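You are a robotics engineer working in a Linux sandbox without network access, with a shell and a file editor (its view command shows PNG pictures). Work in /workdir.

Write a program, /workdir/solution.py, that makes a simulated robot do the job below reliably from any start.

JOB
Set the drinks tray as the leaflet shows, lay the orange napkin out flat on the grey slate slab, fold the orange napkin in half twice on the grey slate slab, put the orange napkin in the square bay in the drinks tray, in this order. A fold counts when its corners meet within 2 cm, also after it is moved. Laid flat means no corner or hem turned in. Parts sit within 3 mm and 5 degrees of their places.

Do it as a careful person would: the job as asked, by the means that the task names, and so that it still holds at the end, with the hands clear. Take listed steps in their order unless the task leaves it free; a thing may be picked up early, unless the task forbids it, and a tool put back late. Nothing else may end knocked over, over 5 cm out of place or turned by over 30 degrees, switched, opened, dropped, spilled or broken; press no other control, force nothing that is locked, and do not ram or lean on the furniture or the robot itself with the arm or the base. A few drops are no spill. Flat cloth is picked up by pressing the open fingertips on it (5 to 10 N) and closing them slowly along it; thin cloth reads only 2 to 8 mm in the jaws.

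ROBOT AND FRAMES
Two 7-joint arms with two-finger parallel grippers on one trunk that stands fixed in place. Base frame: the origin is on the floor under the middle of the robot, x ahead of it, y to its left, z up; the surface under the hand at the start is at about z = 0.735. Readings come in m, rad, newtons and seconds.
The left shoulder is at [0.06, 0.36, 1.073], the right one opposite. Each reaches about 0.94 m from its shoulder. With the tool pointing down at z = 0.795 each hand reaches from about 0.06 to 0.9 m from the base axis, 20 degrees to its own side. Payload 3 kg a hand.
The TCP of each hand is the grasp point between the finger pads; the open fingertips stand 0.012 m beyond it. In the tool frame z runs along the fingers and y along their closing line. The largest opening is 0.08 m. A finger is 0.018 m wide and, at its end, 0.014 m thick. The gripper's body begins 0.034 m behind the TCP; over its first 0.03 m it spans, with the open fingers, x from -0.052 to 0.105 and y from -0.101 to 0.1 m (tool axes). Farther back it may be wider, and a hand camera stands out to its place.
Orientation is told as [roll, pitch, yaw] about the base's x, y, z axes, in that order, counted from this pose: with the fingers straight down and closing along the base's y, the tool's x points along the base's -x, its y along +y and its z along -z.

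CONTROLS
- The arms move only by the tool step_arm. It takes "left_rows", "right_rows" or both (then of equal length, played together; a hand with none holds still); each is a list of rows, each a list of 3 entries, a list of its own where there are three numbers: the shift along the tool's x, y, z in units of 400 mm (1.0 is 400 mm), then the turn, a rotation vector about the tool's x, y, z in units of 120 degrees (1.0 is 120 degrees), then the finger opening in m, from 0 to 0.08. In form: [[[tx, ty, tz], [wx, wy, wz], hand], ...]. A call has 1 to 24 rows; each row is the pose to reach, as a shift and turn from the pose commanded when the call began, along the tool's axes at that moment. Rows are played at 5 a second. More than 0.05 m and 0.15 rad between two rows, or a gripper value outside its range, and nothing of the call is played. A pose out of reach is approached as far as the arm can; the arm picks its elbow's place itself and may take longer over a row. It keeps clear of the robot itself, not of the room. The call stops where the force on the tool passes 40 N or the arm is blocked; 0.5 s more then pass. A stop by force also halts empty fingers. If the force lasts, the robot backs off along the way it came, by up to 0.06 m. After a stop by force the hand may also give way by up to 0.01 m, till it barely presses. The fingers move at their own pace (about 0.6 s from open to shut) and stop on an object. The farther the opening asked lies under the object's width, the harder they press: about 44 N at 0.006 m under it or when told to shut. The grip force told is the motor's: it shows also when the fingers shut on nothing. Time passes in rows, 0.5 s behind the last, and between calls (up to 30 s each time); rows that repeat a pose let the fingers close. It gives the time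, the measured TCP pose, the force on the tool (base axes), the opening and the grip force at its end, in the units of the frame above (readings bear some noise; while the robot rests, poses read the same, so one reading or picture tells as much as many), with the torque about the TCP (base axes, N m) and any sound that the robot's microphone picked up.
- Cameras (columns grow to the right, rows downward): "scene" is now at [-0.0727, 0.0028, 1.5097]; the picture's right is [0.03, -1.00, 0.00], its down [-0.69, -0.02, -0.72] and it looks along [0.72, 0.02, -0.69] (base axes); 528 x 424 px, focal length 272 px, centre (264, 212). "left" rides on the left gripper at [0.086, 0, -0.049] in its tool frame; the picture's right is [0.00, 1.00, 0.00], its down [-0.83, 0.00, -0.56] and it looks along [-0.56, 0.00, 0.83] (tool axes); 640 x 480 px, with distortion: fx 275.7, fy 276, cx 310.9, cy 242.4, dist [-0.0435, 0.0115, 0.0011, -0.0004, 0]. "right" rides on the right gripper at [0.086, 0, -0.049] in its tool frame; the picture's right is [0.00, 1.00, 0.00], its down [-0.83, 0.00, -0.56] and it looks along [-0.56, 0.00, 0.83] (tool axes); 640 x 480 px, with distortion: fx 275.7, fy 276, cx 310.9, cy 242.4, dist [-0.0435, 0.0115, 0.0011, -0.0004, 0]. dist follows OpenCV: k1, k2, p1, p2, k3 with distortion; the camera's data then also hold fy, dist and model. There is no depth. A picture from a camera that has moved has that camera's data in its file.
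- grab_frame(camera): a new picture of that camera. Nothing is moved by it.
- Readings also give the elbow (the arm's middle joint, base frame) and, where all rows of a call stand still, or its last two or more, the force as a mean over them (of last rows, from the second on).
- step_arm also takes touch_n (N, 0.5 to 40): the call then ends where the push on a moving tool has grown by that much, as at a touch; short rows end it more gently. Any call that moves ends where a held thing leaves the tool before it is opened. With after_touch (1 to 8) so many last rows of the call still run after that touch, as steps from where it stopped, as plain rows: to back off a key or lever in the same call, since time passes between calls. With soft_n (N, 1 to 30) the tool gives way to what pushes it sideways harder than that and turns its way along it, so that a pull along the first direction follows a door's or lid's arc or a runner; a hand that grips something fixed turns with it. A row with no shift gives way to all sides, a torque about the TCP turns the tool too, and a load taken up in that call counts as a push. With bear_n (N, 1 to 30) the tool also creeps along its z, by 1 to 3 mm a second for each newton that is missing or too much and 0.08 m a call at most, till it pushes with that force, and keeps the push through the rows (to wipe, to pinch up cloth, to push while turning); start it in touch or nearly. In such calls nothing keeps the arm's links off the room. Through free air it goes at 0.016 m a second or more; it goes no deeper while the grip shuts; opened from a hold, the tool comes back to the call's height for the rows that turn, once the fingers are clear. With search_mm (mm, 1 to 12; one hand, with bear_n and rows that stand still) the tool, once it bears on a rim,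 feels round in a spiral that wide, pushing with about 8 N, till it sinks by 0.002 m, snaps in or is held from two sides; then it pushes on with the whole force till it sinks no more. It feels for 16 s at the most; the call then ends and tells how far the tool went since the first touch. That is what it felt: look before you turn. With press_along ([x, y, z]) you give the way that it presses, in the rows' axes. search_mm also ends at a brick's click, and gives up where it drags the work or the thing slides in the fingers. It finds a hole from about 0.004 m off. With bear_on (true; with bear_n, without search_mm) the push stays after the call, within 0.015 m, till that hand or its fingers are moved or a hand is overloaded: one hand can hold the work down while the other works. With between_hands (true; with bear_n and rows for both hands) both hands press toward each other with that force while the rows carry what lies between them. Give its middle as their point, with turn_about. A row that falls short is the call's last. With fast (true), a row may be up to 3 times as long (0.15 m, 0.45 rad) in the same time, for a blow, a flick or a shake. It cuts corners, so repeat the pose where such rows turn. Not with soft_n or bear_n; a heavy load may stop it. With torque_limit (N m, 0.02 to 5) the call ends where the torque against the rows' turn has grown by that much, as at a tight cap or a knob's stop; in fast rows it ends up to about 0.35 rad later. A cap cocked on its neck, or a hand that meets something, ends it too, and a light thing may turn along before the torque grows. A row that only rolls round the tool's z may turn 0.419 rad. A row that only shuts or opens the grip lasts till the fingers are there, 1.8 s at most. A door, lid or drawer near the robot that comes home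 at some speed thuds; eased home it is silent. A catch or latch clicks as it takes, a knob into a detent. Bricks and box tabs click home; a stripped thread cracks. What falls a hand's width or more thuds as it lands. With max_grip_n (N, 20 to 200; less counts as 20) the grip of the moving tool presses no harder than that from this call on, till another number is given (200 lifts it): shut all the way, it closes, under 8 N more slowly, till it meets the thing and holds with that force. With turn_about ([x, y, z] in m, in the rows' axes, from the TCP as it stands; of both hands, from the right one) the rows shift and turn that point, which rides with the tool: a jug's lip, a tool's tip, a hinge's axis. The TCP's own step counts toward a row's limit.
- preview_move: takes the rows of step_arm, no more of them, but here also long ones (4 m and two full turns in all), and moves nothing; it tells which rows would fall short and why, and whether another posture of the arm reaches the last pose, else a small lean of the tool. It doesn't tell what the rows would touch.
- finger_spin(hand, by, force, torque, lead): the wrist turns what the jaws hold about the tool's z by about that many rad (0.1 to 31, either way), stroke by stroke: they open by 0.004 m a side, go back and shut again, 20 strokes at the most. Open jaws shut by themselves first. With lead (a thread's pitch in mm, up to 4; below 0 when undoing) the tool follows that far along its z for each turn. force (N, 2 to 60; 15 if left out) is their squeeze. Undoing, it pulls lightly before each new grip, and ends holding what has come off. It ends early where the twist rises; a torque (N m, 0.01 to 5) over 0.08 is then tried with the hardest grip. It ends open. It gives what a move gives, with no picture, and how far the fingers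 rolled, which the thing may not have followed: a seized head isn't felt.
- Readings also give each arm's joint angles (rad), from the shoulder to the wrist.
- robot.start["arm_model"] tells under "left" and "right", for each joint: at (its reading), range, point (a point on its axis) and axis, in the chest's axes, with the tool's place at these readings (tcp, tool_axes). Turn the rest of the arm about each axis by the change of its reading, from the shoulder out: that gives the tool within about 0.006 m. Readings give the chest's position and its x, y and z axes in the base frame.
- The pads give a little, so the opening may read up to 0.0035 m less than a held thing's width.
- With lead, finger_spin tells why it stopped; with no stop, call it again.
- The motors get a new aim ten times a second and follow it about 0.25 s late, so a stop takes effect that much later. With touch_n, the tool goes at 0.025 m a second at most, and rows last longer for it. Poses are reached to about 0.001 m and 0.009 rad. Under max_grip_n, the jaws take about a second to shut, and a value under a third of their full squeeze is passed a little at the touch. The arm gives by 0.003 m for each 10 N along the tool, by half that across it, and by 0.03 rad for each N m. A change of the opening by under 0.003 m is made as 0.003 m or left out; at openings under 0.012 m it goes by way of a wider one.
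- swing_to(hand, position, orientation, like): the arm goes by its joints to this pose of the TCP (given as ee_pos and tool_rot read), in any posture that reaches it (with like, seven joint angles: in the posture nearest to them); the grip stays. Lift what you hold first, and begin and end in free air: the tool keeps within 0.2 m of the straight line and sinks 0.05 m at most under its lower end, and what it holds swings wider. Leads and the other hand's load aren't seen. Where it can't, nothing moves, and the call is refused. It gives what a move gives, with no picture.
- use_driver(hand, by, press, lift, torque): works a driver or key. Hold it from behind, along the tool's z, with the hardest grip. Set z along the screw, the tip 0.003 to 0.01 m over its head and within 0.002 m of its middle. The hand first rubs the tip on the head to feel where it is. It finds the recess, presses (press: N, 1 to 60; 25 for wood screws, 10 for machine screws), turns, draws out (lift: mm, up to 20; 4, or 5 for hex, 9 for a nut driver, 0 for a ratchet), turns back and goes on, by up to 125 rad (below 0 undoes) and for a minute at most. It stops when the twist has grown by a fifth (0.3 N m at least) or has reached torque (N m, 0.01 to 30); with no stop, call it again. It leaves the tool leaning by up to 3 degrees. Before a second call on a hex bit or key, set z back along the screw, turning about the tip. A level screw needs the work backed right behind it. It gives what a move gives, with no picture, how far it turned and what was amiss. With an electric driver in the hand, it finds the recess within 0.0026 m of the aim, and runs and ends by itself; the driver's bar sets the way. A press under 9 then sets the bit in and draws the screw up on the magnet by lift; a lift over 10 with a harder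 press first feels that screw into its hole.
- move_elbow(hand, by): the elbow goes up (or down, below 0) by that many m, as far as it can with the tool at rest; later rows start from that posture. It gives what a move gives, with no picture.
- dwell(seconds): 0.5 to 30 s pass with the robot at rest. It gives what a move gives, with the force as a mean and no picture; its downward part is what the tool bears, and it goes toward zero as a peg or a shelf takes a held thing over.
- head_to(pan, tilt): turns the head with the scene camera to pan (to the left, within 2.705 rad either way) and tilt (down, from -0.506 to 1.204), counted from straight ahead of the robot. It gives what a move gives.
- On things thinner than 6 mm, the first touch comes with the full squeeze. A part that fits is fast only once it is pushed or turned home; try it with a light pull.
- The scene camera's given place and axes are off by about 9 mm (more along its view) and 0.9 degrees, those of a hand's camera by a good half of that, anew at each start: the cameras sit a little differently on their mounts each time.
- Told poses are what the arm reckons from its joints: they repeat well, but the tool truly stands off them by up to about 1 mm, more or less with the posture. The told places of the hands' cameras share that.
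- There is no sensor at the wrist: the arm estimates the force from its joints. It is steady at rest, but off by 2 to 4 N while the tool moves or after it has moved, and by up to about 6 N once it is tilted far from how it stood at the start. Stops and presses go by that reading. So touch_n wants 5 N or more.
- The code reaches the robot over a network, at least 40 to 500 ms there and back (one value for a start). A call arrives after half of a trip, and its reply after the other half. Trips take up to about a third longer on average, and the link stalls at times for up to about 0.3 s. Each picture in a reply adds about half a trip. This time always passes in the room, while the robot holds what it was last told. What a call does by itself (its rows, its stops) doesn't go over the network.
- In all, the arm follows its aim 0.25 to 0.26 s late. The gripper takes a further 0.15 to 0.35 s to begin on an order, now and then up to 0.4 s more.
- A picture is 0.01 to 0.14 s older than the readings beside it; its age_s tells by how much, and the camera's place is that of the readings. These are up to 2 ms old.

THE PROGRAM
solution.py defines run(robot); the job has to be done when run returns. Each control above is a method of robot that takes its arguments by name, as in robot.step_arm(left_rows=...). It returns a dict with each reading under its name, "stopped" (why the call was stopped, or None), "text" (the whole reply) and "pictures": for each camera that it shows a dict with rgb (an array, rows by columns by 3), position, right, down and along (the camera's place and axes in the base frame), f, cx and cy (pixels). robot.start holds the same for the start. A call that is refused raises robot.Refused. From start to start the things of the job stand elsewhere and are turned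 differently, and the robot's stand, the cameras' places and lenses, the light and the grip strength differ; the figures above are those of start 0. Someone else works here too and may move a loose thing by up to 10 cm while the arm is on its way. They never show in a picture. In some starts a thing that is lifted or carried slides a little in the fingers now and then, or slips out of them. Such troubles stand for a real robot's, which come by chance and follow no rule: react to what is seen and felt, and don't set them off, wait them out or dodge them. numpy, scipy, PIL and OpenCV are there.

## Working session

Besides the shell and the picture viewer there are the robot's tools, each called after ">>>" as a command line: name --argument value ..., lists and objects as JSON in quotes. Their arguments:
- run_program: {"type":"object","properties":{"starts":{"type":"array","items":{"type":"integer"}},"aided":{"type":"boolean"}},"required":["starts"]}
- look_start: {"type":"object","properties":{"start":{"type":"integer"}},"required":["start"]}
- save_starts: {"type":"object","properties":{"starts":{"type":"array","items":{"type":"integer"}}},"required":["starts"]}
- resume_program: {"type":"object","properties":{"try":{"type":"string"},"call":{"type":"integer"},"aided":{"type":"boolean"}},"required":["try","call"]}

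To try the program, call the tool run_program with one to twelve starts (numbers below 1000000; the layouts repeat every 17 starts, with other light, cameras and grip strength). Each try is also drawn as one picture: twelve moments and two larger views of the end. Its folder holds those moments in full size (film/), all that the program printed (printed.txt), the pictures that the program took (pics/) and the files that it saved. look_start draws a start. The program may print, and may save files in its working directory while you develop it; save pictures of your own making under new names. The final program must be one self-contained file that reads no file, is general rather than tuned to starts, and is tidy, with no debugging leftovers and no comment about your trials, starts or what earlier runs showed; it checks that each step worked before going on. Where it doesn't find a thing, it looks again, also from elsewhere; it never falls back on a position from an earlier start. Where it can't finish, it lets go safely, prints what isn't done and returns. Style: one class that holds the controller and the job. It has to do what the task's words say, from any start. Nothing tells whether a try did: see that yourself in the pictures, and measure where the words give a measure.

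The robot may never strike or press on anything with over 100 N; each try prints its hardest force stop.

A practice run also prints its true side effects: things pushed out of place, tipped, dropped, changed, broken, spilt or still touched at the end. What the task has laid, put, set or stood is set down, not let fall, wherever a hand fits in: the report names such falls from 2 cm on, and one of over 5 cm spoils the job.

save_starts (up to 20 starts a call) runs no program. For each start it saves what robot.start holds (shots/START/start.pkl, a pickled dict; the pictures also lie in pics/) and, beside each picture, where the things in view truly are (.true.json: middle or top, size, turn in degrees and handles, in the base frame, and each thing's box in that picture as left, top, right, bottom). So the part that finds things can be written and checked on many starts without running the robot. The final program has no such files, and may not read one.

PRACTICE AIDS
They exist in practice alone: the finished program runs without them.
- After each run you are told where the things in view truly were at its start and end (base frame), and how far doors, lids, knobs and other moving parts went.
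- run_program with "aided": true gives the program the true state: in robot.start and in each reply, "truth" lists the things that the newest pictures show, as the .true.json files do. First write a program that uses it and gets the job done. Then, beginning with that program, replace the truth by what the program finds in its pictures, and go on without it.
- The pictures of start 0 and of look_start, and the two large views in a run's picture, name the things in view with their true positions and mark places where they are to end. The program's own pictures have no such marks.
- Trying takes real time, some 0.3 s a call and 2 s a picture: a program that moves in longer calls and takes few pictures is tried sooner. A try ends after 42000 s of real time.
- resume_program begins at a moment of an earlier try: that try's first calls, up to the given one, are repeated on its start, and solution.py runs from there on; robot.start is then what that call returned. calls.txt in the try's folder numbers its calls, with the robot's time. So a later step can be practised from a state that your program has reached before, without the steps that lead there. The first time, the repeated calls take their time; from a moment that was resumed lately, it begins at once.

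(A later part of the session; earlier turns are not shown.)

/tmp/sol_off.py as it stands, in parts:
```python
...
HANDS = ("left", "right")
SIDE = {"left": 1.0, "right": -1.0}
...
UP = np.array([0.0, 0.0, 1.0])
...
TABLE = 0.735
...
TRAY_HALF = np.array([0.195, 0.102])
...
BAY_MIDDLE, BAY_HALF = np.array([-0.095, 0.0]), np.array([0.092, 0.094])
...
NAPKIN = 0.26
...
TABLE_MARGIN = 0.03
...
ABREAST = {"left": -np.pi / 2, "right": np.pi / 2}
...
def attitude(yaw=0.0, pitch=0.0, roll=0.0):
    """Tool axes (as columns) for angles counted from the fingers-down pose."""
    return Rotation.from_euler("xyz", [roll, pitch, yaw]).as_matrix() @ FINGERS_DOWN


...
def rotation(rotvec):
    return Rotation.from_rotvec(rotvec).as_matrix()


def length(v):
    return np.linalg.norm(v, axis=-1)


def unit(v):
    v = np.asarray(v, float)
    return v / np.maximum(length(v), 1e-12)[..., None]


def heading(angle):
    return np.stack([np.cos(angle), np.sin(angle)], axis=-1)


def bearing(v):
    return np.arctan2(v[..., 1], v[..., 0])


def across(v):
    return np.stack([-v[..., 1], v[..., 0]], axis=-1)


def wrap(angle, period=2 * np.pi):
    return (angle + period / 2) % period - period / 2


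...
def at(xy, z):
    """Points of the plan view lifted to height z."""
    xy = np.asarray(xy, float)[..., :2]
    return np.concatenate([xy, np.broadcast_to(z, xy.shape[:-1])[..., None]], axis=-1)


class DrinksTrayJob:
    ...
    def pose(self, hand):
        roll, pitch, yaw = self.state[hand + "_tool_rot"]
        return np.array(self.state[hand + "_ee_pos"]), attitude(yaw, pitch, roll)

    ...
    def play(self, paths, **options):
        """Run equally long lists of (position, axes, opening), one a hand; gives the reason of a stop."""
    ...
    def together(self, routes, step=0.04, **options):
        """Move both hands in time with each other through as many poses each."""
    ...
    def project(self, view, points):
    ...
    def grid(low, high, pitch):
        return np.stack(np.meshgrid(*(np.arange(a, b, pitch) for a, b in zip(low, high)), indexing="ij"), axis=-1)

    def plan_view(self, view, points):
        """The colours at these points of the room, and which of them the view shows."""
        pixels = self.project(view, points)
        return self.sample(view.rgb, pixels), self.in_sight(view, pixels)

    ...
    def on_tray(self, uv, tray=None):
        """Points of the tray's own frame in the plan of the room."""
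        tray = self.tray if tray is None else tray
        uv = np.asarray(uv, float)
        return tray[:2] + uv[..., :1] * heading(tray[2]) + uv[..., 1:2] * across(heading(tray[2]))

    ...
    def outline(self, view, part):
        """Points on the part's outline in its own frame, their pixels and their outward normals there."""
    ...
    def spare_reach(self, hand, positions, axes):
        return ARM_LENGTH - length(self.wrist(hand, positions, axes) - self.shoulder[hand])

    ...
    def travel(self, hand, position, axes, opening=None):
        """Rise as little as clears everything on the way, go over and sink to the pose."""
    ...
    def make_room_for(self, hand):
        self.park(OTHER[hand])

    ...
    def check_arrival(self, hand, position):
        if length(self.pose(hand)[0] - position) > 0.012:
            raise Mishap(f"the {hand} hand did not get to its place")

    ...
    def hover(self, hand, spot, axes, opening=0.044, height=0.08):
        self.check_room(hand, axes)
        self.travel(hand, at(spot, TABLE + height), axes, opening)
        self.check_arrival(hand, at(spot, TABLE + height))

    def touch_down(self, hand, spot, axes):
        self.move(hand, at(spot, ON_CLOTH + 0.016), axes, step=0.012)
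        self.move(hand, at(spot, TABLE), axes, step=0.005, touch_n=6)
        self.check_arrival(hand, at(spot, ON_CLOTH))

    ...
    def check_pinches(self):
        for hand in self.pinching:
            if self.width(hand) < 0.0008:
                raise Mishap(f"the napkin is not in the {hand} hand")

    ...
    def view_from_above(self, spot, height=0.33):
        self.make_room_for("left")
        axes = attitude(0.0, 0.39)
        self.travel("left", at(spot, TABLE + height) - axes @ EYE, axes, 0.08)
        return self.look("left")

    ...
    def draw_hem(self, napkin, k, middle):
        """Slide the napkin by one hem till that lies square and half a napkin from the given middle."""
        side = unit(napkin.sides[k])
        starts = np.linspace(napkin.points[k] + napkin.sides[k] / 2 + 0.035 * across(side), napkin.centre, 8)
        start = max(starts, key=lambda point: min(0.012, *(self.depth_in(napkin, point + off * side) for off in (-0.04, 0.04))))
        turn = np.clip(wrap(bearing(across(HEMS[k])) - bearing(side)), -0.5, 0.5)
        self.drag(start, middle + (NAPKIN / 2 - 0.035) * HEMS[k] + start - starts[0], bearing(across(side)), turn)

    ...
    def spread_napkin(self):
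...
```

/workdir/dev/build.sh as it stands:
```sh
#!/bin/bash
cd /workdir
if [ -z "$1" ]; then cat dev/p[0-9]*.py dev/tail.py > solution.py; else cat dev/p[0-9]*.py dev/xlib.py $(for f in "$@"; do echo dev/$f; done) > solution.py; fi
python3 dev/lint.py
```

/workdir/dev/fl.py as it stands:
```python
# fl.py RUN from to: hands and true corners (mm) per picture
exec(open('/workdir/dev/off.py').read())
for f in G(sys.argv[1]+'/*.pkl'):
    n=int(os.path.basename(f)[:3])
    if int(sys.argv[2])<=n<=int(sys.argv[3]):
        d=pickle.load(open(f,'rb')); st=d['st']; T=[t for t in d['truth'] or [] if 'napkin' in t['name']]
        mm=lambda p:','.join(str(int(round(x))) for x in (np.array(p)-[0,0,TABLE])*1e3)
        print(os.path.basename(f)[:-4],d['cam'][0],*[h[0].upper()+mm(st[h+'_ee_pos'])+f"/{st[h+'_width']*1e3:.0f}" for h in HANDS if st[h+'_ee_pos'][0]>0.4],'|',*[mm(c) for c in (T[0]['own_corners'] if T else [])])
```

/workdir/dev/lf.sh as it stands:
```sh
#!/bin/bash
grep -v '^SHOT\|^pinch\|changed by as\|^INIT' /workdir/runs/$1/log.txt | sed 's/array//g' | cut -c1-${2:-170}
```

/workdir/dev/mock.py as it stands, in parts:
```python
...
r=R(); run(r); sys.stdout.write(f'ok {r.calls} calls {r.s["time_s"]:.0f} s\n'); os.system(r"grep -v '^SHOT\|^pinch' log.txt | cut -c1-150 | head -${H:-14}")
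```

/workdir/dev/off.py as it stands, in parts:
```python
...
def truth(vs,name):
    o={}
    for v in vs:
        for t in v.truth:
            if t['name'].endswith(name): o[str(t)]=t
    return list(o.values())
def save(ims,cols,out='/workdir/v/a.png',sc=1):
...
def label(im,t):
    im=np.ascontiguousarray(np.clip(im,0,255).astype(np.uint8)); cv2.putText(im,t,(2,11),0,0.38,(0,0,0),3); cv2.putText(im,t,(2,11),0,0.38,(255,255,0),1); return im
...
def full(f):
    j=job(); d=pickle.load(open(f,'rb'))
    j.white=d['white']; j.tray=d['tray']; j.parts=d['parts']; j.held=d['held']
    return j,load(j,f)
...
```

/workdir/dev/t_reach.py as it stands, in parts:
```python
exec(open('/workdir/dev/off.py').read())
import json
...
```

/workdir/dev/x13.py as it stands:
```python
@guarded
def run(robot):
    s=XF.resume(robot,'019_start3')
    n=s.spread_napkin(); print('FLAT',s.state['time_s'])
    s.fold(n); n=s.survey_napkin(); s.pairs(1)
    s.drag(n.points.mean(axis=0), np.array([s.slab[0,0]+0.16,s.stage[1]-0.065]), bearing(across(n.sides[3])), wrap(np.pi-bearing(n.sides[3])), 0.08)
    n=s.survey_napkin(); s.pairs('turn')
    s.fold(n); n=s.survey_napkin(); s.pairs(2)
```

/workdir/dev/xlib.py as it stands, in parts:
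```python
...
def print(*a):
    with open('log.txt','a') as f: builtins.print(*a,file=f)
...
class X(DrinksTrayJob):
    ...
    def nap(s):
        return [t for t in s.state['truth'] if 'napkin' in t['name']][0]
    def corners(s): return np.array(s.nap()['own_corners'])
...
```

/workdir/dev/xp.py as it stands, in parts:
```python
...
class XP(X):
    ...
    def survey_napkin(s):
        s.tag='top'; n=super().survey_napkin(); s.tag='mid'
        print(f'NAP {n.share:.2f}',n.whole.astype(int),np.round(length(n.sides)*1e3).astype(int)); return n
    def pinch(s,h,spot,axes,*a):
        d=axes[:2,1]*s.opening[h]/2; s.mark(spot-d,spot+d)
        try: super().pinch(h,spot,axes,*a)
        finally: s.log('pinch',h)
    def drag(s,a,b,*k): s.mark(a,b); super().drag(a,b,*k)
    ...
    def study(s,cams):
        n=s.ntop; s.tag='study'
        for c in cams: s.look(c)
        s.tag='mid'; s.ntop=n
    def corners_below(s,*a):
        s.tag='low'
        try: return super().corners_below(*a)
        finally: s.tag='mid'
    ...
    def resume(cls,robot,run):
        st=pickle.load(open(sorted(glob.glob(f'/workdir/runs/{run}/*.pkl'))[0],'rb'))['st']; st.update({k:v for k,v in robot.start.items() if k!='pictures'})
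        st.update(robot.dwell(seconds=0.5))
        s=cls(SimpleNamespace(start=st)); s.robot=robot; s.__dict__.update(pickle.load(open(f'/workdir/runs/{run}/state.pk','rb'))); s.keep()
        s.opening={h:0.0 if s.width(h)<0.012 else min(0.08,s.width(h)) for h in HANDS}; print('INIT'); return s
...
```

```bash
cd /workdir; dev/lf.sh 023_start3; cat > dev/pv.py <<'E'
# pv.py cols mm/px files: sharpened plan views round the napkin with true corners
exec(open('/workdir/dev/off.py').read())
ims=[]
for f in sys.argv[3:]:
    j,v=full(f); T=truth([v],'napkin')[0]; C=np.array(T['corners']+T['own_corners']); m=float(sys.argv[2])/1000
    P=j.grid(C[:,:2].min(0)-0.025,C[:,:2].max(0)+0.025,m)[::-1,::-1]; c=j.plan_view(v,at(P,C[:,2].min()+0.002))[0]
    im=label(c+1.2*(c-cv2.GaussianBlur(c,(0,0),3)),f.split('/')[-2].replace('start','')+'/'+os.path.basename(f)[:3])
    for q in T['own_corners']: cv2.circle(im,tuple(((P[0,0]-q[:2])/m)[::-1].round().astype(int).tolist()),2,(0,0,255),-1)
    ims.append(im)
save(ims,int(sys.argv[1]))
E
python3 dev/pv.py 3 1 $(ls runs/023_start3/*top.pkl | tail -3)
```

```text
NAP 0.94 [1 1 1 0] [245 253 249 258]
NAP 1.01 [1 1 1 1] [254 258 261 260]
FLAT 586.9
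GOALS [([-1.6, -1.1]), ([-0.6,  0.6])] {'left': ([0.6664, 0.4569]), 'right': ([0.6604, 0.2006])}
GOALS [([-1.4, -0.3]), ([0.8, 2.4])] {'left': ([0.6666, 0.4577]), 'right': ([0.6618, 0.2024])}
REL down left 1.8 out,fwd,up [[15, 1, 12], [11, 20, -9]]
REL down right 2.1 out,fwd,up [[14, 0, -1], [18, 11, -7]]
NAP 0.51 [1 1 1 1] [118 261 129 262]
C 1 [[675, 457, 1], [661, 199, 1], [674, 457, 1], [659, 198, 15]] top 15 open 0.49
GAPS 1 [  1  14 258 258 260 260]
NAP 0.52 [1 1 1 1] [261 130 263 119]
C turn [[834, 199, 1], [573, 205, 1], [834, 199, 1], [572, 207, 15]] top 15 open 0.48
GAPS turn [  0  14 261 261 262 262]
GOALS [([ 13.8, 108.4]), ([-2. , -0.8])] {'left': ([0.6798, 0.2954]), 'right': ([0.672 , 0.1792])}
GOALS [([  6.9, 100.7]), ([-1.3, -1.7])] {'left': ([0.6729, 0.2877]), 'right': ([0.6787, 0.1773])}
REL down left 1.9 out,fwd,up []
REL down right 1.9 out,fwd,up [[13, 18, -7], [3, 0, 5], [5, 2, -8]]
NAP 0.30 [0 1 0 1] [125 145 117 148]
C 2 [[681, 190, 0], [696, 183, 1], [702, 174, 4], [561, 295, 19]] top 35 open 0.28
GAPS 2 [ 11  17  27 161 176 186]
```

View /workdir/v/a.png

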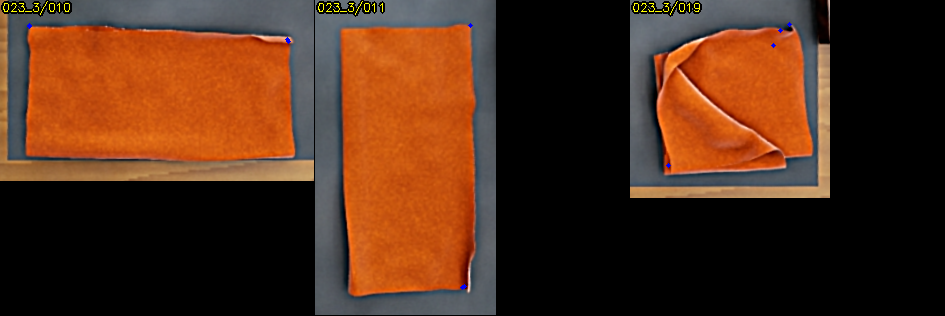

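```bash
cd /workdir && cat > dev/zc.py <<'E'
# zc.py cols half_px scale x y files : zoom on the true corner nearest (x,y)
exec(open('/workdir/dev/off.py').read())
ims=[]; r=int(sys.argv[2]); k=float(sys.argv[3])
for f in sys.argv[6:]:
    j,v=full(f); C=np.array(truth([v],'napkin')[0]['own_corners']); q=np.array(sys.argv[4:6],float)
    if not q.any(): q=v.tool[0][:2]
    c=C[length(C[:,:2]-q).argmin()]; u,w=j.project(v,c).round().astype(int)+200
    c=cv2.resize(np.pad(v.raw,((200,200),(200,200),(0,0)))[w-r:w+r,u-r:u+r],None,fx=k,fy=k,interpolation=cv2.INTER_CUBIC).astype(float)
    im=label((c+0.8*(c-cv2.GaussianBlur(c,(0,0),6)))*1.2,f[-14:]); cv2.circle(im,(int(r*k),)*2,2,(0,0,255),-1); ims.append(im)
save(ims,int(sys.argv[1]))
E
python3 dev/fl.py 023_start3 2 18; python3 dev/zc.py 4 70 2.2 0 0 runs/023_start3/{003,009,012,015}*.pkl
```

```text
002top l L751,327,253/80 | 577,454,10 574,198,1 830,202,4 836,460,1
003low r L574,557,160/45 R577,211,80/44 | 577,454,10 574,198,1 830,202,4 836,460,1
004low l L575,444,79/45 R577,212,14/2 | 577,459,7 577,198,1 811,190,4 833,447,1
005low l L538,444,115/2 R536,209,116/2 | 538,458,116 538,199,101 661,200,4 668,458,1
006low r L538,444,115/2 R536,209,116/2 | 538,459,116 538,199,101 661,200,4 668,458,1
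007low l L628,444,52/2 R620,212,52/2 | 628,459,53 623,200,36 661,200,4 668,458,1
008low r L628,444,52/2 R620,212,52/2 | 628,459,53 623,200,36 661,200,4 668,458,1
009study r L654,444,22/2 R647,214,21/2 | 655,459,22 649,202,6 661,199,1 674,456,1
010top l L750,327,251/80 | 675,457,1 659,198,15 661,199,1 674,457,1
011top l L750,328,252/80 | 834,199,1 572,207,15 573,205,1 834,199,1
012low r L562,420,161/45 R572,212,82/44 | 834,199,1 572,207,15 573,205,1 834,199,1
013low l L567,311,80/45 R574,213,16/2 | 813,182,1 574,211,9 560,207,0 818,190,1
014low l L538,301,115/2 R536,208,115/2 | 674,180,1 537,207,108 501,310,-4 666,187,1
015low r L538,301,115/2 R536,208,115/2 | 674,180,1 537,207,108 501,310,-4 666,187,1
016low l L640,288,51/2 R634,191,52/2 | 680,179,1 634,190,45 535,303,13 666,187,1
017low r L640,288,51/2 R634,191,52/2 | 680,179,1 634,190,45 535,303,13 666,187,1
018study r L662,278,21/2 R664,186,20/2 | 684,179,1 665,185,13 555,299,20 669,187,0
```

View /workdir/v/a.png

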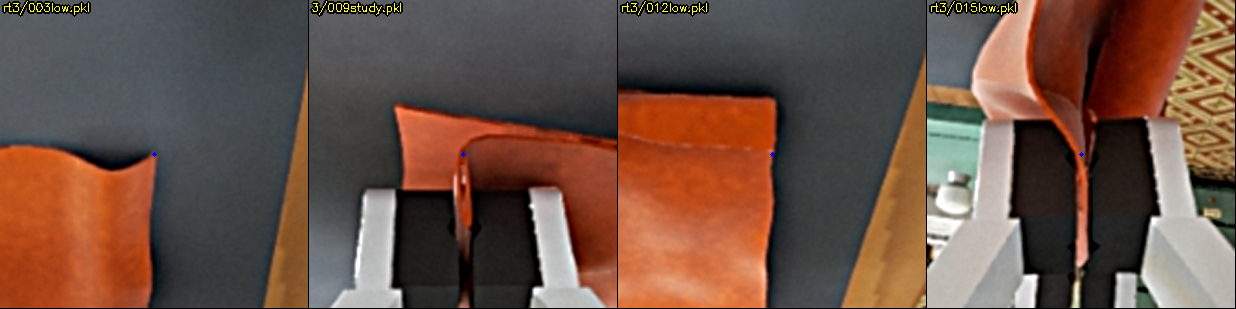

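```bash
cd /workdir
cat > dev/xf.py <<'E'
class XF(XP):
    OVER,SIDEIN,E,WIPE,LOW,TILT=0.022,0.011,0.024,0.035,0.009,1.3
    def rel(s,m,cams=HANDS):
        s.study(cams); C=s.corners()
        for h in s.pinching:
            p,a=s.pose(h); R=(C-p-0.012*a[:,2])@a*[1,SIDE[h],-1]*1e3
            print('REL',m,h,round(s.width(h)*1e3,1),'out,fwd,up',[r.round().astype(int).tolist() for r in R if length(r)<70])
    @staticmethod
    def edge_pose(hand, spot, height, tilt, apart, turn=0.0):
        axes = rotation(turn * UP) @ rotation([0.0, -tilt, 0.0]) @ attitude(ABREAST[hand], -apart)
        return at(spot, TABLE + height) - 0.012 * axes[:, 2], axes
    def take_overhang(self, lanes, apart):
        edge = self.slab[0, 0] - TABLE_MARGIN
        for hand, y in lanes.items():
            self.travel(hand, *self.edge_pose(hand, (edge - 0.055, y + SIDE[hand] * 0.05), 0.003, self.TILT, apart[hand]), 0.07)
        self.together({hand: [self.edge_pose(hand, (edge - 0.045, y), 0.003, self.TILT, apart[hand])] for hand, y in lanes.items()})
        poses = {hand: self.edge_pose(hand, (edge - 0.004, y), 0.003, self.TILT, apart[hand]) for hand, y in lanes.items()}
        self.together({hand: [pose] for hand, pose in poses.items()}, 0.008)
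        for hand in lanes: self.check_arrival(hand, poses[hand][0]); print('J',hand,self.state[hand+'_joint angles'])
        self.study(list(lanes))
        self.play({hand: [(*pose, w) for w in (0.05, 0.035, 0.02, 0.01, 0, 0, 0)] for hand, pose in poses.items()}, max_grip_n=20)
        self.play({hand: [(*pose, 0)] for hand, pose in poses.items()})
        self.pinching |= set(lanes)
        self.rel('grip',list(lanes)[:1])
        self.check_pinches()
    def fold(self, napkin):
        edge = self.slab[0, 0] - TABLE_MARGIN
        width = length(napkin.sides[[1, 3]]).mean()
        self.draw_hem(napkin, 3, np.array([edge - self.OVER + NAPKIN / 2, self.stage[1] + (width - NAPKIN) / 2]))
        napkin = self.survey_napkin(); self.pairs('out')
        ends = napkin.outline[np.abs(napkin.outline[:, 0] - edge - 0.012) < 0.004, 1]
        lanes = {"left": ends.max() - self.SIDEIN, "right": ends.min() + self.SIDEIN}
        apart = {"left": 0.25, "right": 0.3}
        self.take_overhang(lanes, apart)
        far = self.slab[0, 0] + 0.008 + NAPKIN / 2
        tilts = {hand: next((tilt for tilt in np.arange(0, 0.6, 0.02) if self.spare_reach(hand, *self.edge_pose(hand, (far, y), 0.01, tilt, apart[hand])) > 0.003), 0.6) for hand, y in lanes.items()}
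        def go(stops, step, turn=0.0):
            self.together({hand: [self.edge_pose(hand, spot, height, max(tilt, tilts[hand]), apart[hand], turn) for spot, height, tilt in stops(hand)] for hand in HANDS}, step)
        back = far - NAPKIN + self.OVER - 0.004
        go(lambda h: [((back, lanes[h]), 0.02, 0.8), ((back + 0.045, lanes[h]), 0.07, 0.4), ((back + 0.112, lanes[h]), 0.104, 0)], 0.012)
        goals = {hand: self.corners_below(hand, [np.array([far, lanes[hand] + SIDE[hand] * self.SIDEIN])], 0.05)[0].point for hand in HANDS}
        print('GOALS',[(g-min(self.corners()[:,:2],key=lambda c:length(c-g))).round(4)*1e3 for g in goals.values()],goals,tilts)
        line = unit(goals["left"] - goals["right"]); way = -across(line)
        ends = {hand: goals[hand] - SIDE[hand] * self.SIDEIN * line - self.E * way for hand in HANDS}
        go(lambda h: [(ends[h], self.LOW, 0)], 0.008, bearing(way))
        self.rel('down',['right'])
        self.play({hand: [(*self.pose(hand), 0.016)] * 3 for hand in HANDS}); self.pinching.clear()
        go(lambda h: [(ends[h] + k * self.WIPE * way, height + 0.022 * tilts[h], 0) for k, height in ((0, self.LOW), (1, self.LOW), (1, 0.06))], 0.008, bearing(way))
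    def pairs(s,m):
        C=s.corners(); print('C',m,np.round((C-[0,0,TABLE])*1e3).astype(int).tolist(),'top',round((s.nap()['top_z']-TABLE)*1e3),'open',s.nap()['lies_open'],'gaps',np.sort(np.round(length(C[:,None]-C[None])[np.triu_indices(4,1)]*1e3).astype(int)))
E
dev/build.sh xp.py xf.py x13.py && SEE=1 FLAT=1 H=30 python3 dev/mock.py runs/019_start3/080top.pkl | tail -3 | cut -c1-120; python3 - <<'E'
exec(open('/workdir/dev/off.py').read())
for f in ['023_start3/011top','020_start36/253top','020_start20/232top']:
    j,v=full('/workdir/runs/'+f+'.pkl'); P=j.grid((0.495,0.33),(0.555,0.41),0.0005); c=j.plan_view(v,at(P,TABLE))[0]
    sd=c.std(axis=1).sum(-1); m=c.mean(axis=1); g=length(np.diff(m,axis=0)); x=P[:,0,0]
    print(f,'edge',x[np.flatnonzero(sd[:60]>0.5*(sd[:20].mean()+sd[45:60].mean()))[-1]],'slab',x[60+g[60:].argmax()])
E
```

```text
UNUSED {'stow', 'fold_once', 'fold_again', 'rays'}
short right [0.6475 0.4044 0.7535]
short right [0.6825 0.4044 0.8177]
ok 50 calls 193 s
023_start3/011top edge 0.5105 slab 0.5385
020_start36/253top edge 0.5105 slab 0.5385
020_start20/232top edge 0.511 slab 0.539
```

>>> resume_program --try "019_start3" --call 254 --aided true

```text
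start 3: the program ran to its end; ended at 622 s after 24 calls; force stops 0; side effects: none; picture: runs/024_start3/film.png
truly, at the start (base frame, m): walnut drinks tray middle [0.796, -0.043, 0.746], turned -87.0 degrees; walnut wine decanter middle [0.932, -0.327, 0.799], turned 167.0 degrees; amber glass stopper middle [0.736, -0.292, 0.754], turned -81.0 degrees; green liqueur glass middle [0.637, 0.107, 0.762], turned -52.0 degrees; green liqueur glass middle [0.574, -0.005, 0.762], turned -92.0 degrees; green liqueur glass middle [0.61, -0.161, 0.762], turned 88.0 degrees; green liqueur glass middle [0.629, -0.069, 0.762], turned -168.0 degrees; green liqueur glass middle [0.54, -0.11, 0.762], turned 18.0 degrees; green liqueur glass middle [0.652, -0.307, 0.762], turned -118.0 degrees; yellow olive pot middle [0.819, -0.303, 0.759], turned 5.0 degrees; yellow pot lid middle [0.563, -0.26, 0.75], turned -92.0 degrees; orange napkin middle [0.712, 0.366, 0.751], its own corners [[0.708, 0.426, 0.736], [0.778, 0.365, 0.736], [0.714, 0.301, 0.736], [0.622, 0.434, 0.736]], 33% lying open; grey slate slab top [0.72, 0.313, 0.735], turned 0.0 degrees; square bay in the drinks tray top [0.791, 0.052, 0.743], turned -87.0 degrees; brass acorn cap middle [0.785, 0.515, 0.747], turned -90.0 degrees; green roof middle [0.645, 0.597, 0.759], turned -90.0 degrees
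truly, at the end (base frame, m): walnut drinks tray middle [0.797, -0.043, 0.746], turned -86.0 degrees; walnut wine decanter middle [0.844, -0.076, 0.807], turned 160.0 degrees; amber glass stopper middle [0.845, -0.076, 0.875], turned -51.0 degrees; yellow olive pot middle [0.749, -0.082, 0.767], turned -3.0 degrees; orange napkin middle [0.619, 0.328, 0.735], its own corners [[0.49, 0.455, 0.731], [0.505, 0.198, 0.716], [0.743, 0.202, 0.739], [0.752, 0.457, 0.736]], 93% lying open; grey slate slab top [0.72, 0.313, 0.735], turned 0.0 degrees; square bay in the drinks tray top [0.791, 0.052, 0.743], turned -86.0 degrees; green roof middle [0.645, 0.597, 0.759], turned -90.0 degrees; small round cheese middle [0.58, 0.742, 0.756], turned 120.0 degrees; small round cheese middle [0.58, 0.812, 0.756], turned 50.0 degrees; brass acorn cap middle [0.785, 0.515, 0.747], turned -90.0 degrees; brass acorn cap middle [0.785, 0.565, 0.747], turned -90.0 degrees; narrow walnut board middle [0.58, 0.847, 0.739], turned -90.0 degrees; brass acorn cap middle [0.84, 0.515, 0.747], turned -90.0 degrees; brass acorn cap middle [0.84, 0.565, 0.747], turned -90.0 degrees; small round cheese middle [0.58, 0.882, 0.756], turned -20.0 degrees
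```

```bash
cd /workdir; dev/lf.sh 024_start3 260; ls runs/024_start3/*.pkl | xargs -n1 basename | tr '\n' ' '
```

```text
NAP 0.94 [1 1 1 0] [245 253 249 258]
NAP 1.01 [1 1 1 1] [254 257 260 260]
FLAT 587.1
NAP 0.91 [1 1 1 1] [229 254 236 261]
C out [[490, 455, -4], [505, 198, -19], [743, 202, 4], [752, 457, 1]] top 9 open 0.93 gaps [239 255 258 262 358 358]
  !left [  0.3   0.4 157.1] 611.9 39.8 [0.4441, 0.5005, 0.8982] [1.304, -0.065, -1.816] [4.0, 1.1, 0.2] 0.0694 0.0  ['left hand out of reach, approached as far as the arm can: row 3 (row 3: joint 5, 7 at its end (1 is at the shoulder); short by 0.009 m and 0.0
  !right [  -9.9 -109.8  290.3] 617.7 43.0 [0.4341, 0.0428, 1.0314] [-1.086, -0.29, 1.733] [-1.9, -1.1, -0.5] 0.0701 0.1  ['right hand out of reach, approached as far as the arm can: row 1 (row 1: the arm would meet the other arm; short by 0.037 m and 0.087 ra
  !left [ -9.7  48.9 154.4] 618.7 43.7 [0.4441, 0.499, 0.8955] [1.298, -0.075, -1.813] [2.3, -0.4, -0.1] 0.0694 0.0  ['left hand out of reach, approached as far as the arm can: row 1 (row 1: joint 5, 7 at its end (1 is at the shoulder); short by 0.015 m and 0.
  !right [ -19.9 -159.7  290.3] 618.7 43.7 [0.4341, 0.0429, 1.0314] [-1.086, -0.29, 1.733] [-2.0, -1.2, -0.4] 0.0701 0.0  ['left hand out of reach, approached as far as the arm can: row 1 (row 1: joint 5, 7 at its end (1 is at the shoulder); short by 0.015 m a
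  !left [-48.9  48.9 151.8] 622.0 45.9 [0.4459, 0.499, 0.8929] [1.298, -0.075, -1.813] [2.7, 0.9, -0.3] 0.0694 0.2  ['left hand out of reach, approached as far as the arm can: row 1 (row 1: joint 5, 7 at its end (1 is at the shoulder); short by 0.02 m and 0.0 
  !right [ -60.9 -159.8  290.3] 622.0 45.9 [0.4341, 0.0428, 1.0314] [-1.086, -0.29, 1.733] [-1.9, -1.3, -0.3] 0.0701 0.0  ['left hand out of reach, approached as far as the arm can: row 1 (row 1: joint 5, 7 at its end (1 is at the shoulder); short by 0.02 m an
CRASH ll last):
  File "solution.py", line 1711, in run
    try: f(robot)
         ~^^^^^^^
  File "solution.py", line 1768, in run
    s.fold(n); n=s.survey_napkin(); s.pairs(1)
    ~~~~~~^^^
  File "solution.py", line 1747, in fold
    self.take_overhang(lanes, apart)
    ~~~~~~~~~~~~~~~~~~^^^^^^^^^^^^^^
  File "solution.py", line 1732, in take_overhang
    for hand in lanes: self.check_arrival(hand, poses[hand][0]); print('J',hand,self.state[hand+'_joint angles'])
                       ~~~~~~~~~~~~~~~~~~^^^^^^^^^^^^^^^^^^^^^^
  File "solution.py", line 1265, in check_arrival
    raise Mishap(f"the {hand} hand did not get to its place")
<run_path>.Mishap: the left hand did not get to its place

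001top.pkl 002top.pkl 003top.pkl 
```

```bash
cd /workdir && cp dev/xf.py dev/old_xf_face.py
cat > dev/xf.py <<'E'
class XF(XP):
    W,FORCE,SIDEIN,WIPE,LOW=0.044,9,0.017,0.04,0.012
    def rel(s,m,cams=HANDS):
        s.study(cams); C=s.corners()
        for h in sorted(s.pinching):
            p,a=s.pose(h); R=(C-p-0.012*a[:,2])*1e3
            print('REL',m,h,round(s.width(h)*1e3,1),[r.round().astype(int).tolist() for r in R if abs(r[1])<80])
    def pairs(s,m):
        C=s.corners(); print('C',m,np.round((C-[0,0,TABLE])*1e3).astype(int).tolist(),'top',round((s.nap()['top_z']-TABLE)*1e3),'open',s.nap()['lies_open'],'gaps',np.sort(np.round(length(C[:,None]-C[None])[np.triu_indices(4,1)]*1e3).astype(int)))
    @staticmethod
    def tip_pose(hand, spot, height, apart, tilt=0.0, turn=0.0):
        axes = rotation(turn * UP) @ rotation([0.0, -tilt, 0.0]) @ attitude(ABREAST[hand], -apart)
        return at(spot, TABLE + height) - 0.012 * axes[:, 2], axes
    def pinch_both(self, poses, force):
        self.together({hand: [(p + 0.02 * UP, a)] for hand, (p, a) in poses.items()}, 0.012)
        for hand, (p, a) in poses.items(): self.touch_down(hand, p, a)
        for _ in range(3):
            w = min(max(map(self.width, HANDS)), 0.08)
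            if not self.play({hand: [(*self.pose(hand), o) for o in (w, w, w, *np.arange(w, 0.004, -0.005), 0, 0)] for hand in HANDS}, bear_n=force, press_along=(-UP @ a).tolist(), max_grip_n=20): break
        self.play({hand: [(*self.pose(hand), 0)] for hand in HANDS})
        self.pinching |= set(HANDS); self.check_pinches()
    def fold(self, napkin):
        edge = self.slab[0, 0] - TABLE_MARGIN
        width, apart = length(napkin.sides[[1, 3]]).mean(), 0.3
        x = next(x for x in edge + np.arange(0.145, 0.0, -0.005) if self.spare_reach("right", *self.tip_pose("right", (x, self.stage[1] - 0.11), 0.003, apart)) > 0.012)
        self.draw_hem(napkin, 3, np.array([x, self.stage[1] + (width - NAPKIN) / 2]))
        napkin = self.survey_napkin(); self.pairs('out')
        middles = {"right": napkin.points[:2].mean(axis=0), "left": napkin.points[2:].mean(axis=0)}
        crease = unit(middles["left"] - middles["right"])
        spots = {hand: middles[hand] - SIDE[hand] * self.SIDEIN * crease for hand in HANDS}
        poses = {hand: self.tip_pose(hand, spots[hand], 0.003, apart, 0, bearing(-across(crease))) for hand in HANDS}
        for hand, (p, a) in poses.items():
            self.hover(hand, p[:2] + SIDE[hand] * 0.05 * crease * (hand == "left"), a, self.W, 0.1)
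        self.together({hand: [(p + 0.07 * UP, a)] for hand, (p, a) in poses.items()})
        self.pinch_both(poses, self.FORCE)
        span = length(spots["left"] - spots["right"])
        lanes = {"right": self.stage[1] - NAPKIN / 2 + self.SIDEIN}; lanes["left"] = lanes["right"] + span
        def pose(hand, x, height):
            return next((p for tilt in np.arange(0, 0.5, 0.02) for p in [self.tip_pose(hand, (x, lanes[hand]), height, apart, tilt)] if self.spare_reach(hand, *p) > 0.003),
                        self.tip_pose(hand, (x, lanes[hand]), height, apart, 0.5))
        def go(stops, step):
            self.together({hand: [pose(hand, *stop) for stop in stops] for hand in HANDS}, step)
        self.together({hand: [(p + 0.02 * UP, a)] for hand, (p, a) in poses.items()}, 0.01)
        self.rel('low',['left'])
        go([(x - 0.02, 0.135), (edge - 0.05, 0.135), (edge - 0.05, 0.04)], 0.015)
        self.rel('hang',['scene'])
        end = self.slab[0, 0] + 0.11
        go([(edge + 0.03, 0.025), (end - 0.03, self.LOW + 0.003), (end, self.LOW)], 0.01)
        self.rel('down',['right'])
        self.play({hand: [(*self.pose(hand), 0.02)] * 3 for hand in HANDS}); self.pinching.clear()
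        go([(end + self.WIPE, self.LOW + 0.004), (end + self.WIPE, 0.07)], 0.008)
        self.make_room_for("left")
    def stow(self, napkin, inset=0.005, opening=0.05):
        bay = self.on_tray(BAY_MIDDLE)
        way = heading(wrap(self.tray[2] + np.pi / 2, np.pi))
        front = bay - (TRAY_HALF[1] + 0.075) * way
        centre = napkin.points.mean(axis=0)
        self.drag(centre, np.array([front[0], centre[1]]), bearing(napkin.sides[3]), 0, 0.07)
        self.drag(np.array([front[0], centre[1]]), front, bearing(napkin.sides[3]), wrap(bearing(way) - bearing(across(napkin.sides[3]))), 0.07)
        self.tag='top'; self.view_from_above(front); self.pairs('front')
E
cat > dev/x13.py <<'E'
@guarded
def run(robot):
    s=XF.resume(robot,'019_start3')
    n=s.spread_napkin(); print('FLAT',s.state['time_s'])
    s.fold(n); n=s.survey_napkin(); s.pairs(1)
    s.drag(n.points.mean(axis=0), np.array([s.slab[0,0]+0.15,s.stage[1]-0.05]), bearing(across(n.sides[3])), wrap(np.pi-bearing(n.sides[3])), 0.08)
    n=s.survey_napkin(); s.pairs('turn')
    s.fold(n); n=s.survey_napkin(); s.pairs(2)
    s.stow(n)
E
dev/build.sh xp.py xf.py x13.py && SEE=1 FLAT=1 H=30 python3 dev/mock.py runs/019_start3/080top.pkl | tail -3 | cut -c1-120; grep -c CRASH /tmp/mock/log.txt
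```

```text
UNUSED {'fold_once', 'fold_again', 'rays'}
C 2 [[772, 459, 1], [759, 194, 14], [525, 199, 1], [519, 455, 1]] top 24 open 0.9 gaps [234 253 256 266 355 359]
C front [[772, 459, 1], [759, 194, 14], [525, 199, 1], [519, 455, 1]] top 24 open 0.9 gaps [234 253 256 266 355 359]
ok 72 calls 246 s
0
```

>>> resume_program --try "019_start3" --call 254 --aided true

```text
start 3: the program ran to its end; ended at 796 s after 92 calls; force stops 0; side effects: none; picture: runs/025_start3/film.png
truly, at the start (base frame, m): walnut drinks tray middle [0.796, -0.043, 0.746], turned -87.0 degrees; walnut wine decanter middle [0.932, -0.327, 0.799], turned 167.0 degrees; amber glass stopper middle [0.736, -0.292, 0.754], turned -81.0 degrees; green liqueur glass middle [0.637, 0.107, 0.762], turned -52.0 degrees; green liqueur glass middle [0.574, -0.005, 0.762], turned -92.0 degrees; green liqueur glass middle [0.61, -0.161, 0.762], turned 88.0 degrees; green liqueur glass middle [0.629, -0.069, 0.762], turned -168.0 degrees; green liqueur glass middle [0.54, -0.11, 0.762], turned 18.0 degrees; green liqueur glass middle [0.652, -0.307, 0.762], turned -118.0 degrees; yellow olive pot middle [0.819, -0.303, 0.759], turned 5.0 degrees; yellow pot lid middle [0.563, -0.26, 0.75], turned -92.0 degrees; orange napkin middle [0.712, 0.366, 0.751], its own corners [[0.708, 0.426, 0.736], [0.778, 0.365, 0.736], [0.714, 0.301, 0.736], [0.622, 0.434, 0.736]], 33% lying open; grey slate slab top [0.72, 0.313, 0.735], turned 0.0 degrees; square bay in the drinks tray top [0.791, 0.052, 0.743], turned -87.0 degrees; brass acorn cap middle [0.785, 0.515, 0.747], turned -90.0 degrees; green roof middle [0.645, 0.597, 0.759], turned -90.0 degrees
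truly, at the end (base frame, m): walnut drinks tray middle [0.797, -0.043, 0.746], turned -86.0 degrees; walnut wine decanter middle [0.844, -0.076, 0.807], turned 160.0 degrees; amber glass stopper middle [0.845, -0.076, 0.875], turned -51.0 degrees; green liqueur glass middle [0.742, -0.21, 0.77], turned -29.0 degrees; green liqueur glass middle [0.87, -0.202, 0.77], turned -69.0 degrees; green liqueur glass middle [0.804, -0.149, 0.77], turned 60.0 degrees; green liqueur glass middle [0.738, -0.154, 0.77], turned -160.0 degrees; green liqueur glass middle [0.806, -0.206, 0.77], turned 3.0 degrees; green liqueur glass middle [0.868, -0.146, 0.77], turned -98.0 degrees; yellow olive pot middle [0.749, -0.082, 0.767], turned -3.0 degrees; yellow pot lid middle [0.749, -0.083, 0.799], turned -145.0 degrees; orange napkin middle [0.602, 0.018, 0.741], its own corners [[0.543, 0.121, 0.736], [0.535, 0.103, 0.736], [0.51, -0.037, 0.736], [0.549, -0.102, 0.745]], 37% lying open; grey slate slab top [0.72, 0.313, 0.735], turned 0.0 degrees; square bay in the drinks tray top [0.791, 0.052, 0.743], turned -86.0 degrees; leaflet middle [1.045, -0.012, 0.868], turned -95.0 degrees; wooden stopper ring middle [0.736, -0.293, 0.743], turned -81.0 degrees
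```

```bash
cd /workdir; dev/lf.sh 025_start3 200; python3 dev/pv.py 5 1.2 $(ls runs/025_start3/*top.pkl | tail -5)
```

```text
NAP 0.94 [1 1 1 0] [245 253 249 258]
NAP 1.01 [1 1 1 1] [254 257 260 260]
FLAT 586.9
NAP 1.00 [1 1 1 1] [248 254 260 263]
C out [[521, 457, 8], [518, 197, 1], [769, 199, 4], [780, 454, 1]] top 10 open 0.94 gaps [251 255 259 260 358 367]
REL low left 1.9 [[-111, 25, -13], [118, 15, -18]]
REL low right 1.9 [[-121, -12, -16], [100, -23, -14]]
REL hang left 1.9 [[-4, 26, -118], [18, 15, -120]]
REL hang right 1.9 [[7, -10, -130], [17, -14, -107]]
REL down left 2.1 [[-115, 27, -4], [-110, 19, -11]]
REL down right 1.9 [[-131, -12, -12], [-100, -20, -12]]
NAP 0.53 [0 1 1 1] [138 264 131 260]
C 1 [[534, 466, 7], [519, 202, 1], [550, 194, 1], [540, 458, 1]] top 14 open 0.52 gaps [ 12  32 257 264 264 273]
NAP 0.55 [1 1 1 1] [264 133 261 144]
C turn [[820, 343, 8], [558, 344, 1], [550, 315, 1], [813, 338, 1]] top 14 open 0.52 gaps [ 11  30 255 262 264 272]
NAP 0.55 [1 1 1 1] [268 133 262 143]
C out [[778, 343, 7], [515, 341, 1], [507, 310, 1], [771, 338, 1]] top 14 open 0.52 gaps [ 10  32 256 263 265 273]
REL low left 1.9 [[114, 24, -12], [-114, 13, -18], [-136, -31, -18], [107, 16, -18]]
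REL low right 1.8 [[-138, 73, -16]]
REL hang left 1.9 [[16, 17, -118], [3, 8, -123]]
REL hang right 1.8 [[-8, -19, -174], [26, -59, -163]]
REL down left 2.2 [[-106, 32, -12], [-119, 15, -12]]
REL down right 1.8 [[-157, -13, -29], [-142, -73, -6]]
NAP 0.35 [1 0 1 1] [155 130 114 200]
C 2 [[545, 354, 1], [533, 338, 2], [492, 206, -22], [504, 140, 8]] top 31 open 0.36 gaps [ 20  73 140 159 200 218]
C front [[543, 121, 1], [535, 103, 1], [510, -37, 1], [549, -102, 10]] top 29 open 0.37 gaps [ 20  76 142 161 206 223]
```

View /workdir/v/a.png

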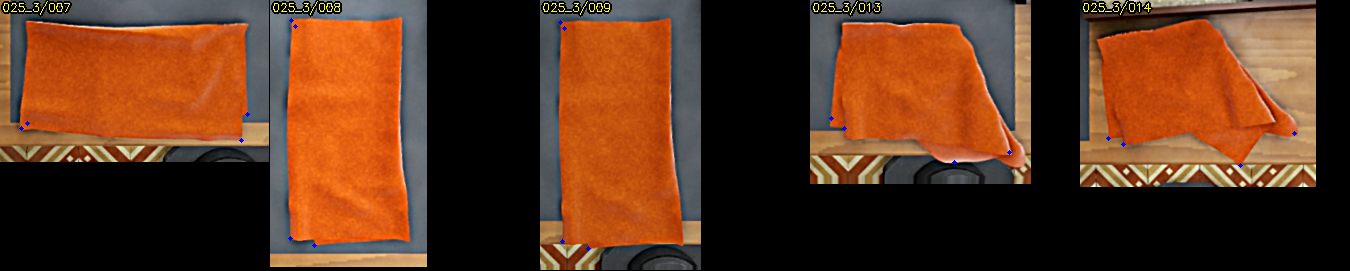

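```bash
cd /workdir && cp dev/xf.py dev/old_xf_comb.py
cat > dev/xf.py <<'E'
class XF(XP):
    INSET,SIDEIN,E,WIPE,FORCE,W,LOW,ROLL=0.001,0.012,0.018,0.04,8,0.044,0.008,0.0
    def rel(s,m,cams=HANDS):
        s.study(cams); C=s.corners()
        for h in sorted(s.pinching):
            p,a=s.pose(h); R=(C-p-0.012*a[:,2])@a*[1,SIDE[h],-1]*1e3
            print('REL',m,h,round(s.width(h)*1e3,1),'out,fwd,up',[r.round().astype(int).tolist() for r in R if length(r)<70])
    def pairs(s,m):
        C=s.corners(); print('C',m,np.round((C-[0,0,TABLE])*1e3).astype(int).tolist(),'top',round((s.nap()['top_z']-TABLE)*1e3),'open',s.nap()['lies_open'],'gaps',np.sort(np.round(length(C[:,None]-C[None])[np.triu_indices(4,1)]*1e3).astype(int)))
    @staticmethod
    def tip_pose(hand, spot, height, apart, tilt=0.0, turn=0.0):
        axes = rotation(turn * UP) @ rotation([0.0, -tilt, 0.0]) @ attitude(ABREAST[hand], -apart)
        return at(spot, TABLE + height) - 0.012 * axes[:, 2], axes
    def fold(self, napkin):
        near = {"right": napkin.points[0], "left": napkin.points[3]}
        line = unit(near["left"] - near["right"]); way = -across(line)
        far = self.slab[0, 0] + 0.008 + NAPKIN / 2
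        narrow = length(napkin.sides[3]) < 0.2
        apart = {"left": 0.0, "right": next(a for a in np.arange(0.35 * narrow, 1, 0.02) if self.spare_reach("right", *self.tip_pose("right", near["right"] + self.SIDEIN * line, 0.002, a)) > 0.005)}
        self.hover("left", near["left"] + 0.1 * line, attitude(ABREAST["left"]), height=0.16)
        for hand, point in near.items():
            offset = -SIDE[hand] * self.SIDEIN * line + self.INSET * way
            pose = lambda q: self.tip_pose(hand, q + offset, 0.002, apart[hand], self.ROLL, bearing(way))
            self.hover(hand, *pose(point), self.W)
            spot, axes = pose(self.corners_below(hand, [point], 0.04)[0].point)
            self.pinch(hand, spot[:2], axes, self.FORCE)
        tips = {hand: (self.pose(hand)[0] + 0.012 * self.pose(hand)[1][:, 2])[:2] for hand in HANDS}
        span = length(tips["left"] - tips["right"])
        lanes = {"right": self.stage[1] - 0.116, "left": self.stage[1] - 0.116 + span}
        apart = {"left": 0.0, "right": 0.35}
        tilts = {hand: next((tilt for tilt in np.arange(0, 0.6, 0.02) if self.spare_reach(hand, *self.tip_pose(hand, (far + 0.01, y), 0.01, apart[hand], tilt)) > 0.003), 0.6) for hand, y in lanes.items()}
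        def go(stops, step, turn=0.0):
            self.together({hand: [self.tip_pose(hand, spot, height, apart[hand], tilts[hand], turn) for spot, height in stops(hand)] for hand in HANDS}, step)
        back = far - NAPKIN + self.E
        go(lambda h: [(tips[h], 0.025), ((back, lanes[h]), 0.025), ((back + 0.04, lanes[h]), 0.075), ((back + 0.112, lanes[h]), 0.108)], 0.012)
        goals = {hand: self.corners_below(hand, [np.array([far, lanes[hand] + SIDE[hand] * self.SIDEIN])], 0.05)[0].point for hand in HANDS}
        self.rel('apex',[]); self.pairs('apex')
        line = unit(goals["left"] - goals["right"]); way = -across(line)
        ends = {hand: goals[hand] - SIDE[hand] * self.SIDEIN * line - self.E * way for hand in HANDS}
        go(lambda h: [(ends[h], self.LOW)], 0.008, bearing(way))
        self.rel('down',['left'])
        self.play({hand: [(*self.pose(hand), 0.02)] * 3 for hand in HANDS}); self.pinching.clear()
        go(lambda h: [(ends[h] + k * self.WIPE * way, height + 0.02 * tilts[h]) for k, height in ((0, self.LOW), (1, self.LOW), (1, 0.06))], 0.008, bearing(way))
E
cat > dev/x13.py <<'E'
@guarded
def run(robot):
    s=XF.resume(robot,'019_start3')
    n=s.spread_napkin(); print('FLAT',s.state['time_s'])
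    s.ROLL=0.01; s.fold(n); n=s.survey_napkin(); s.pairs(1)
    s.drag(n.points.mean(axis=0), np.array([s.slab[0,0]+0.16,s.stage[1]-0.06]), bearing(across(n.sides[3])), -bearing(n.sides[3]), 0.08)
    n=s.survey_napkin(); s.pairs('turn')
    s.ROLL=0.03; s.LOW=0.01; s.fold(n); n=s.survey_napkin(); s.pairs(2)
E
dev/build.sh xp.py xf.py x13.py && SEE=1 FLAT=1 H=30 python3 dev/mock.py runs/019_start3/080top.pkl | tail -1 | cut -c1-120; grep -c CRASH /tmp/mock/log.txt
```

```text
UNUSED {'fold_once', 'stow', 'rays', 'fold_again'}
ok 48 calls 173 s
0
```

>>> resume_program --try "019_start3" --call 254 --aided true

```text
start 3: the program ran to its end; ended at 739 s after 69 calls; force stops 0; side effects: none; picture: runs/026_start3/film.png
truly, at the start (base frame, m): walnut drinks tray middle [0.796, -0.043, 0.746], turned -87.0 degrees; walnut wine decanter middle [0.932, -0.327, 0.799], turned 167.0 degrees; amber glass stopper middle [0.736, -0.292, 0.754], turned -81.0 degrees; green liqueur glass middle [0.637, 0.107, 0.762], turned -52.0 degrees; green liqueur glass middle [0.574, -0.005, 0.762], turned -92.0 degrees; green liqueur glass middle [0.61, -0.161, 0.762], turned 88.0 degrees; green liqueur glass middle [0.629, -0.069, 0.762], turned -168.0 degrees; green liqueur glass middle [0.54, -0.11, 0.762], turned 18.0 degrees; green liqueur glass middle [0.652, -0.307, 0.762], turned -118.0 degrees; yellow olive pot middle [0.819, -0.303, 0.759], turned 5.0 degrees; yellow pot lid middle [0.563, -0.26, 0.75], turned -92.0 degrees; orange napkin middle [0.712, 0.366, 0.751], its own corners [[0.708, 0.426, 0.736], [0.778, 0.365, 0.736], [0.714, 0.301, 0.736], [0.622, 0.434, 0.736]], 33% lying open; grey slate slab top [0.72, 0.313, 0.735],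 turned 0.0 degrees; square bay in the drinks tray top [0.791, 0.052, 0.743], turned -87.0 degrees; brass acorn cap middle [0.785, 0.515, 0.747], turned -90.0 degrees; green roof middle [0.645, 0.597, 0.759], turned -90.0 degrees
truly, at the end (base frame, m): walnut drinks tray middle [0.797, -0.043, 0.746], turned -86.0 degrees; walnut wine decanter middle [0.844, -0.076, 0.807], turned 160.0 degrees; amber glass stopper middle [0.845, -0.076, 0.875], turned -51.0 degrees; green liqueur glass middle [0.742, -0.21, 0.77], turned -29.0 degrees; green liqueur glass middle [0.87, -0.202, 0.77], turned -69.0 degrees; green liqueur glass middle [0.804, -0.149, 0.77], turned 60.0 degrees; green liqueur glass middle [0.738, -0.154, 0.77], turned -160.0 degrees; green liqueur glass middle [0.806, -0.206, 0.77], turned 3.0 degrees; green liqueur glass middle [0.868, -0.146, 0.77], turned -98.0 degrees; yellow olive pot middle [0.749, -0.082, 0.767], turned -3.0 degrees; yellow pot lid middle [0.749, -0.083, 0.799], turned -145.0 degrees; orange napkin middle [0.619, 0.246, 0.74], its own corners [[0.68, 0.311, 0.738], [0.673, 0.322, 0.75], [0.681, 0.314, 0.736], [0.555, 0.216, 0.749]], 26% lying open; grey slate slab top [0.72, 0.313, 0.735], turned 0.0 degrees; square bay in the drinks tray top [0.791, 0.052, 0.743], turned -86.0 degrees; brass acorn cap middle [0.785, 0.515, 0.747], turned -90.0 degrees; brass acorn cap middle [0.84, 0.515, 0.747], turned -90.0 degrees
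```

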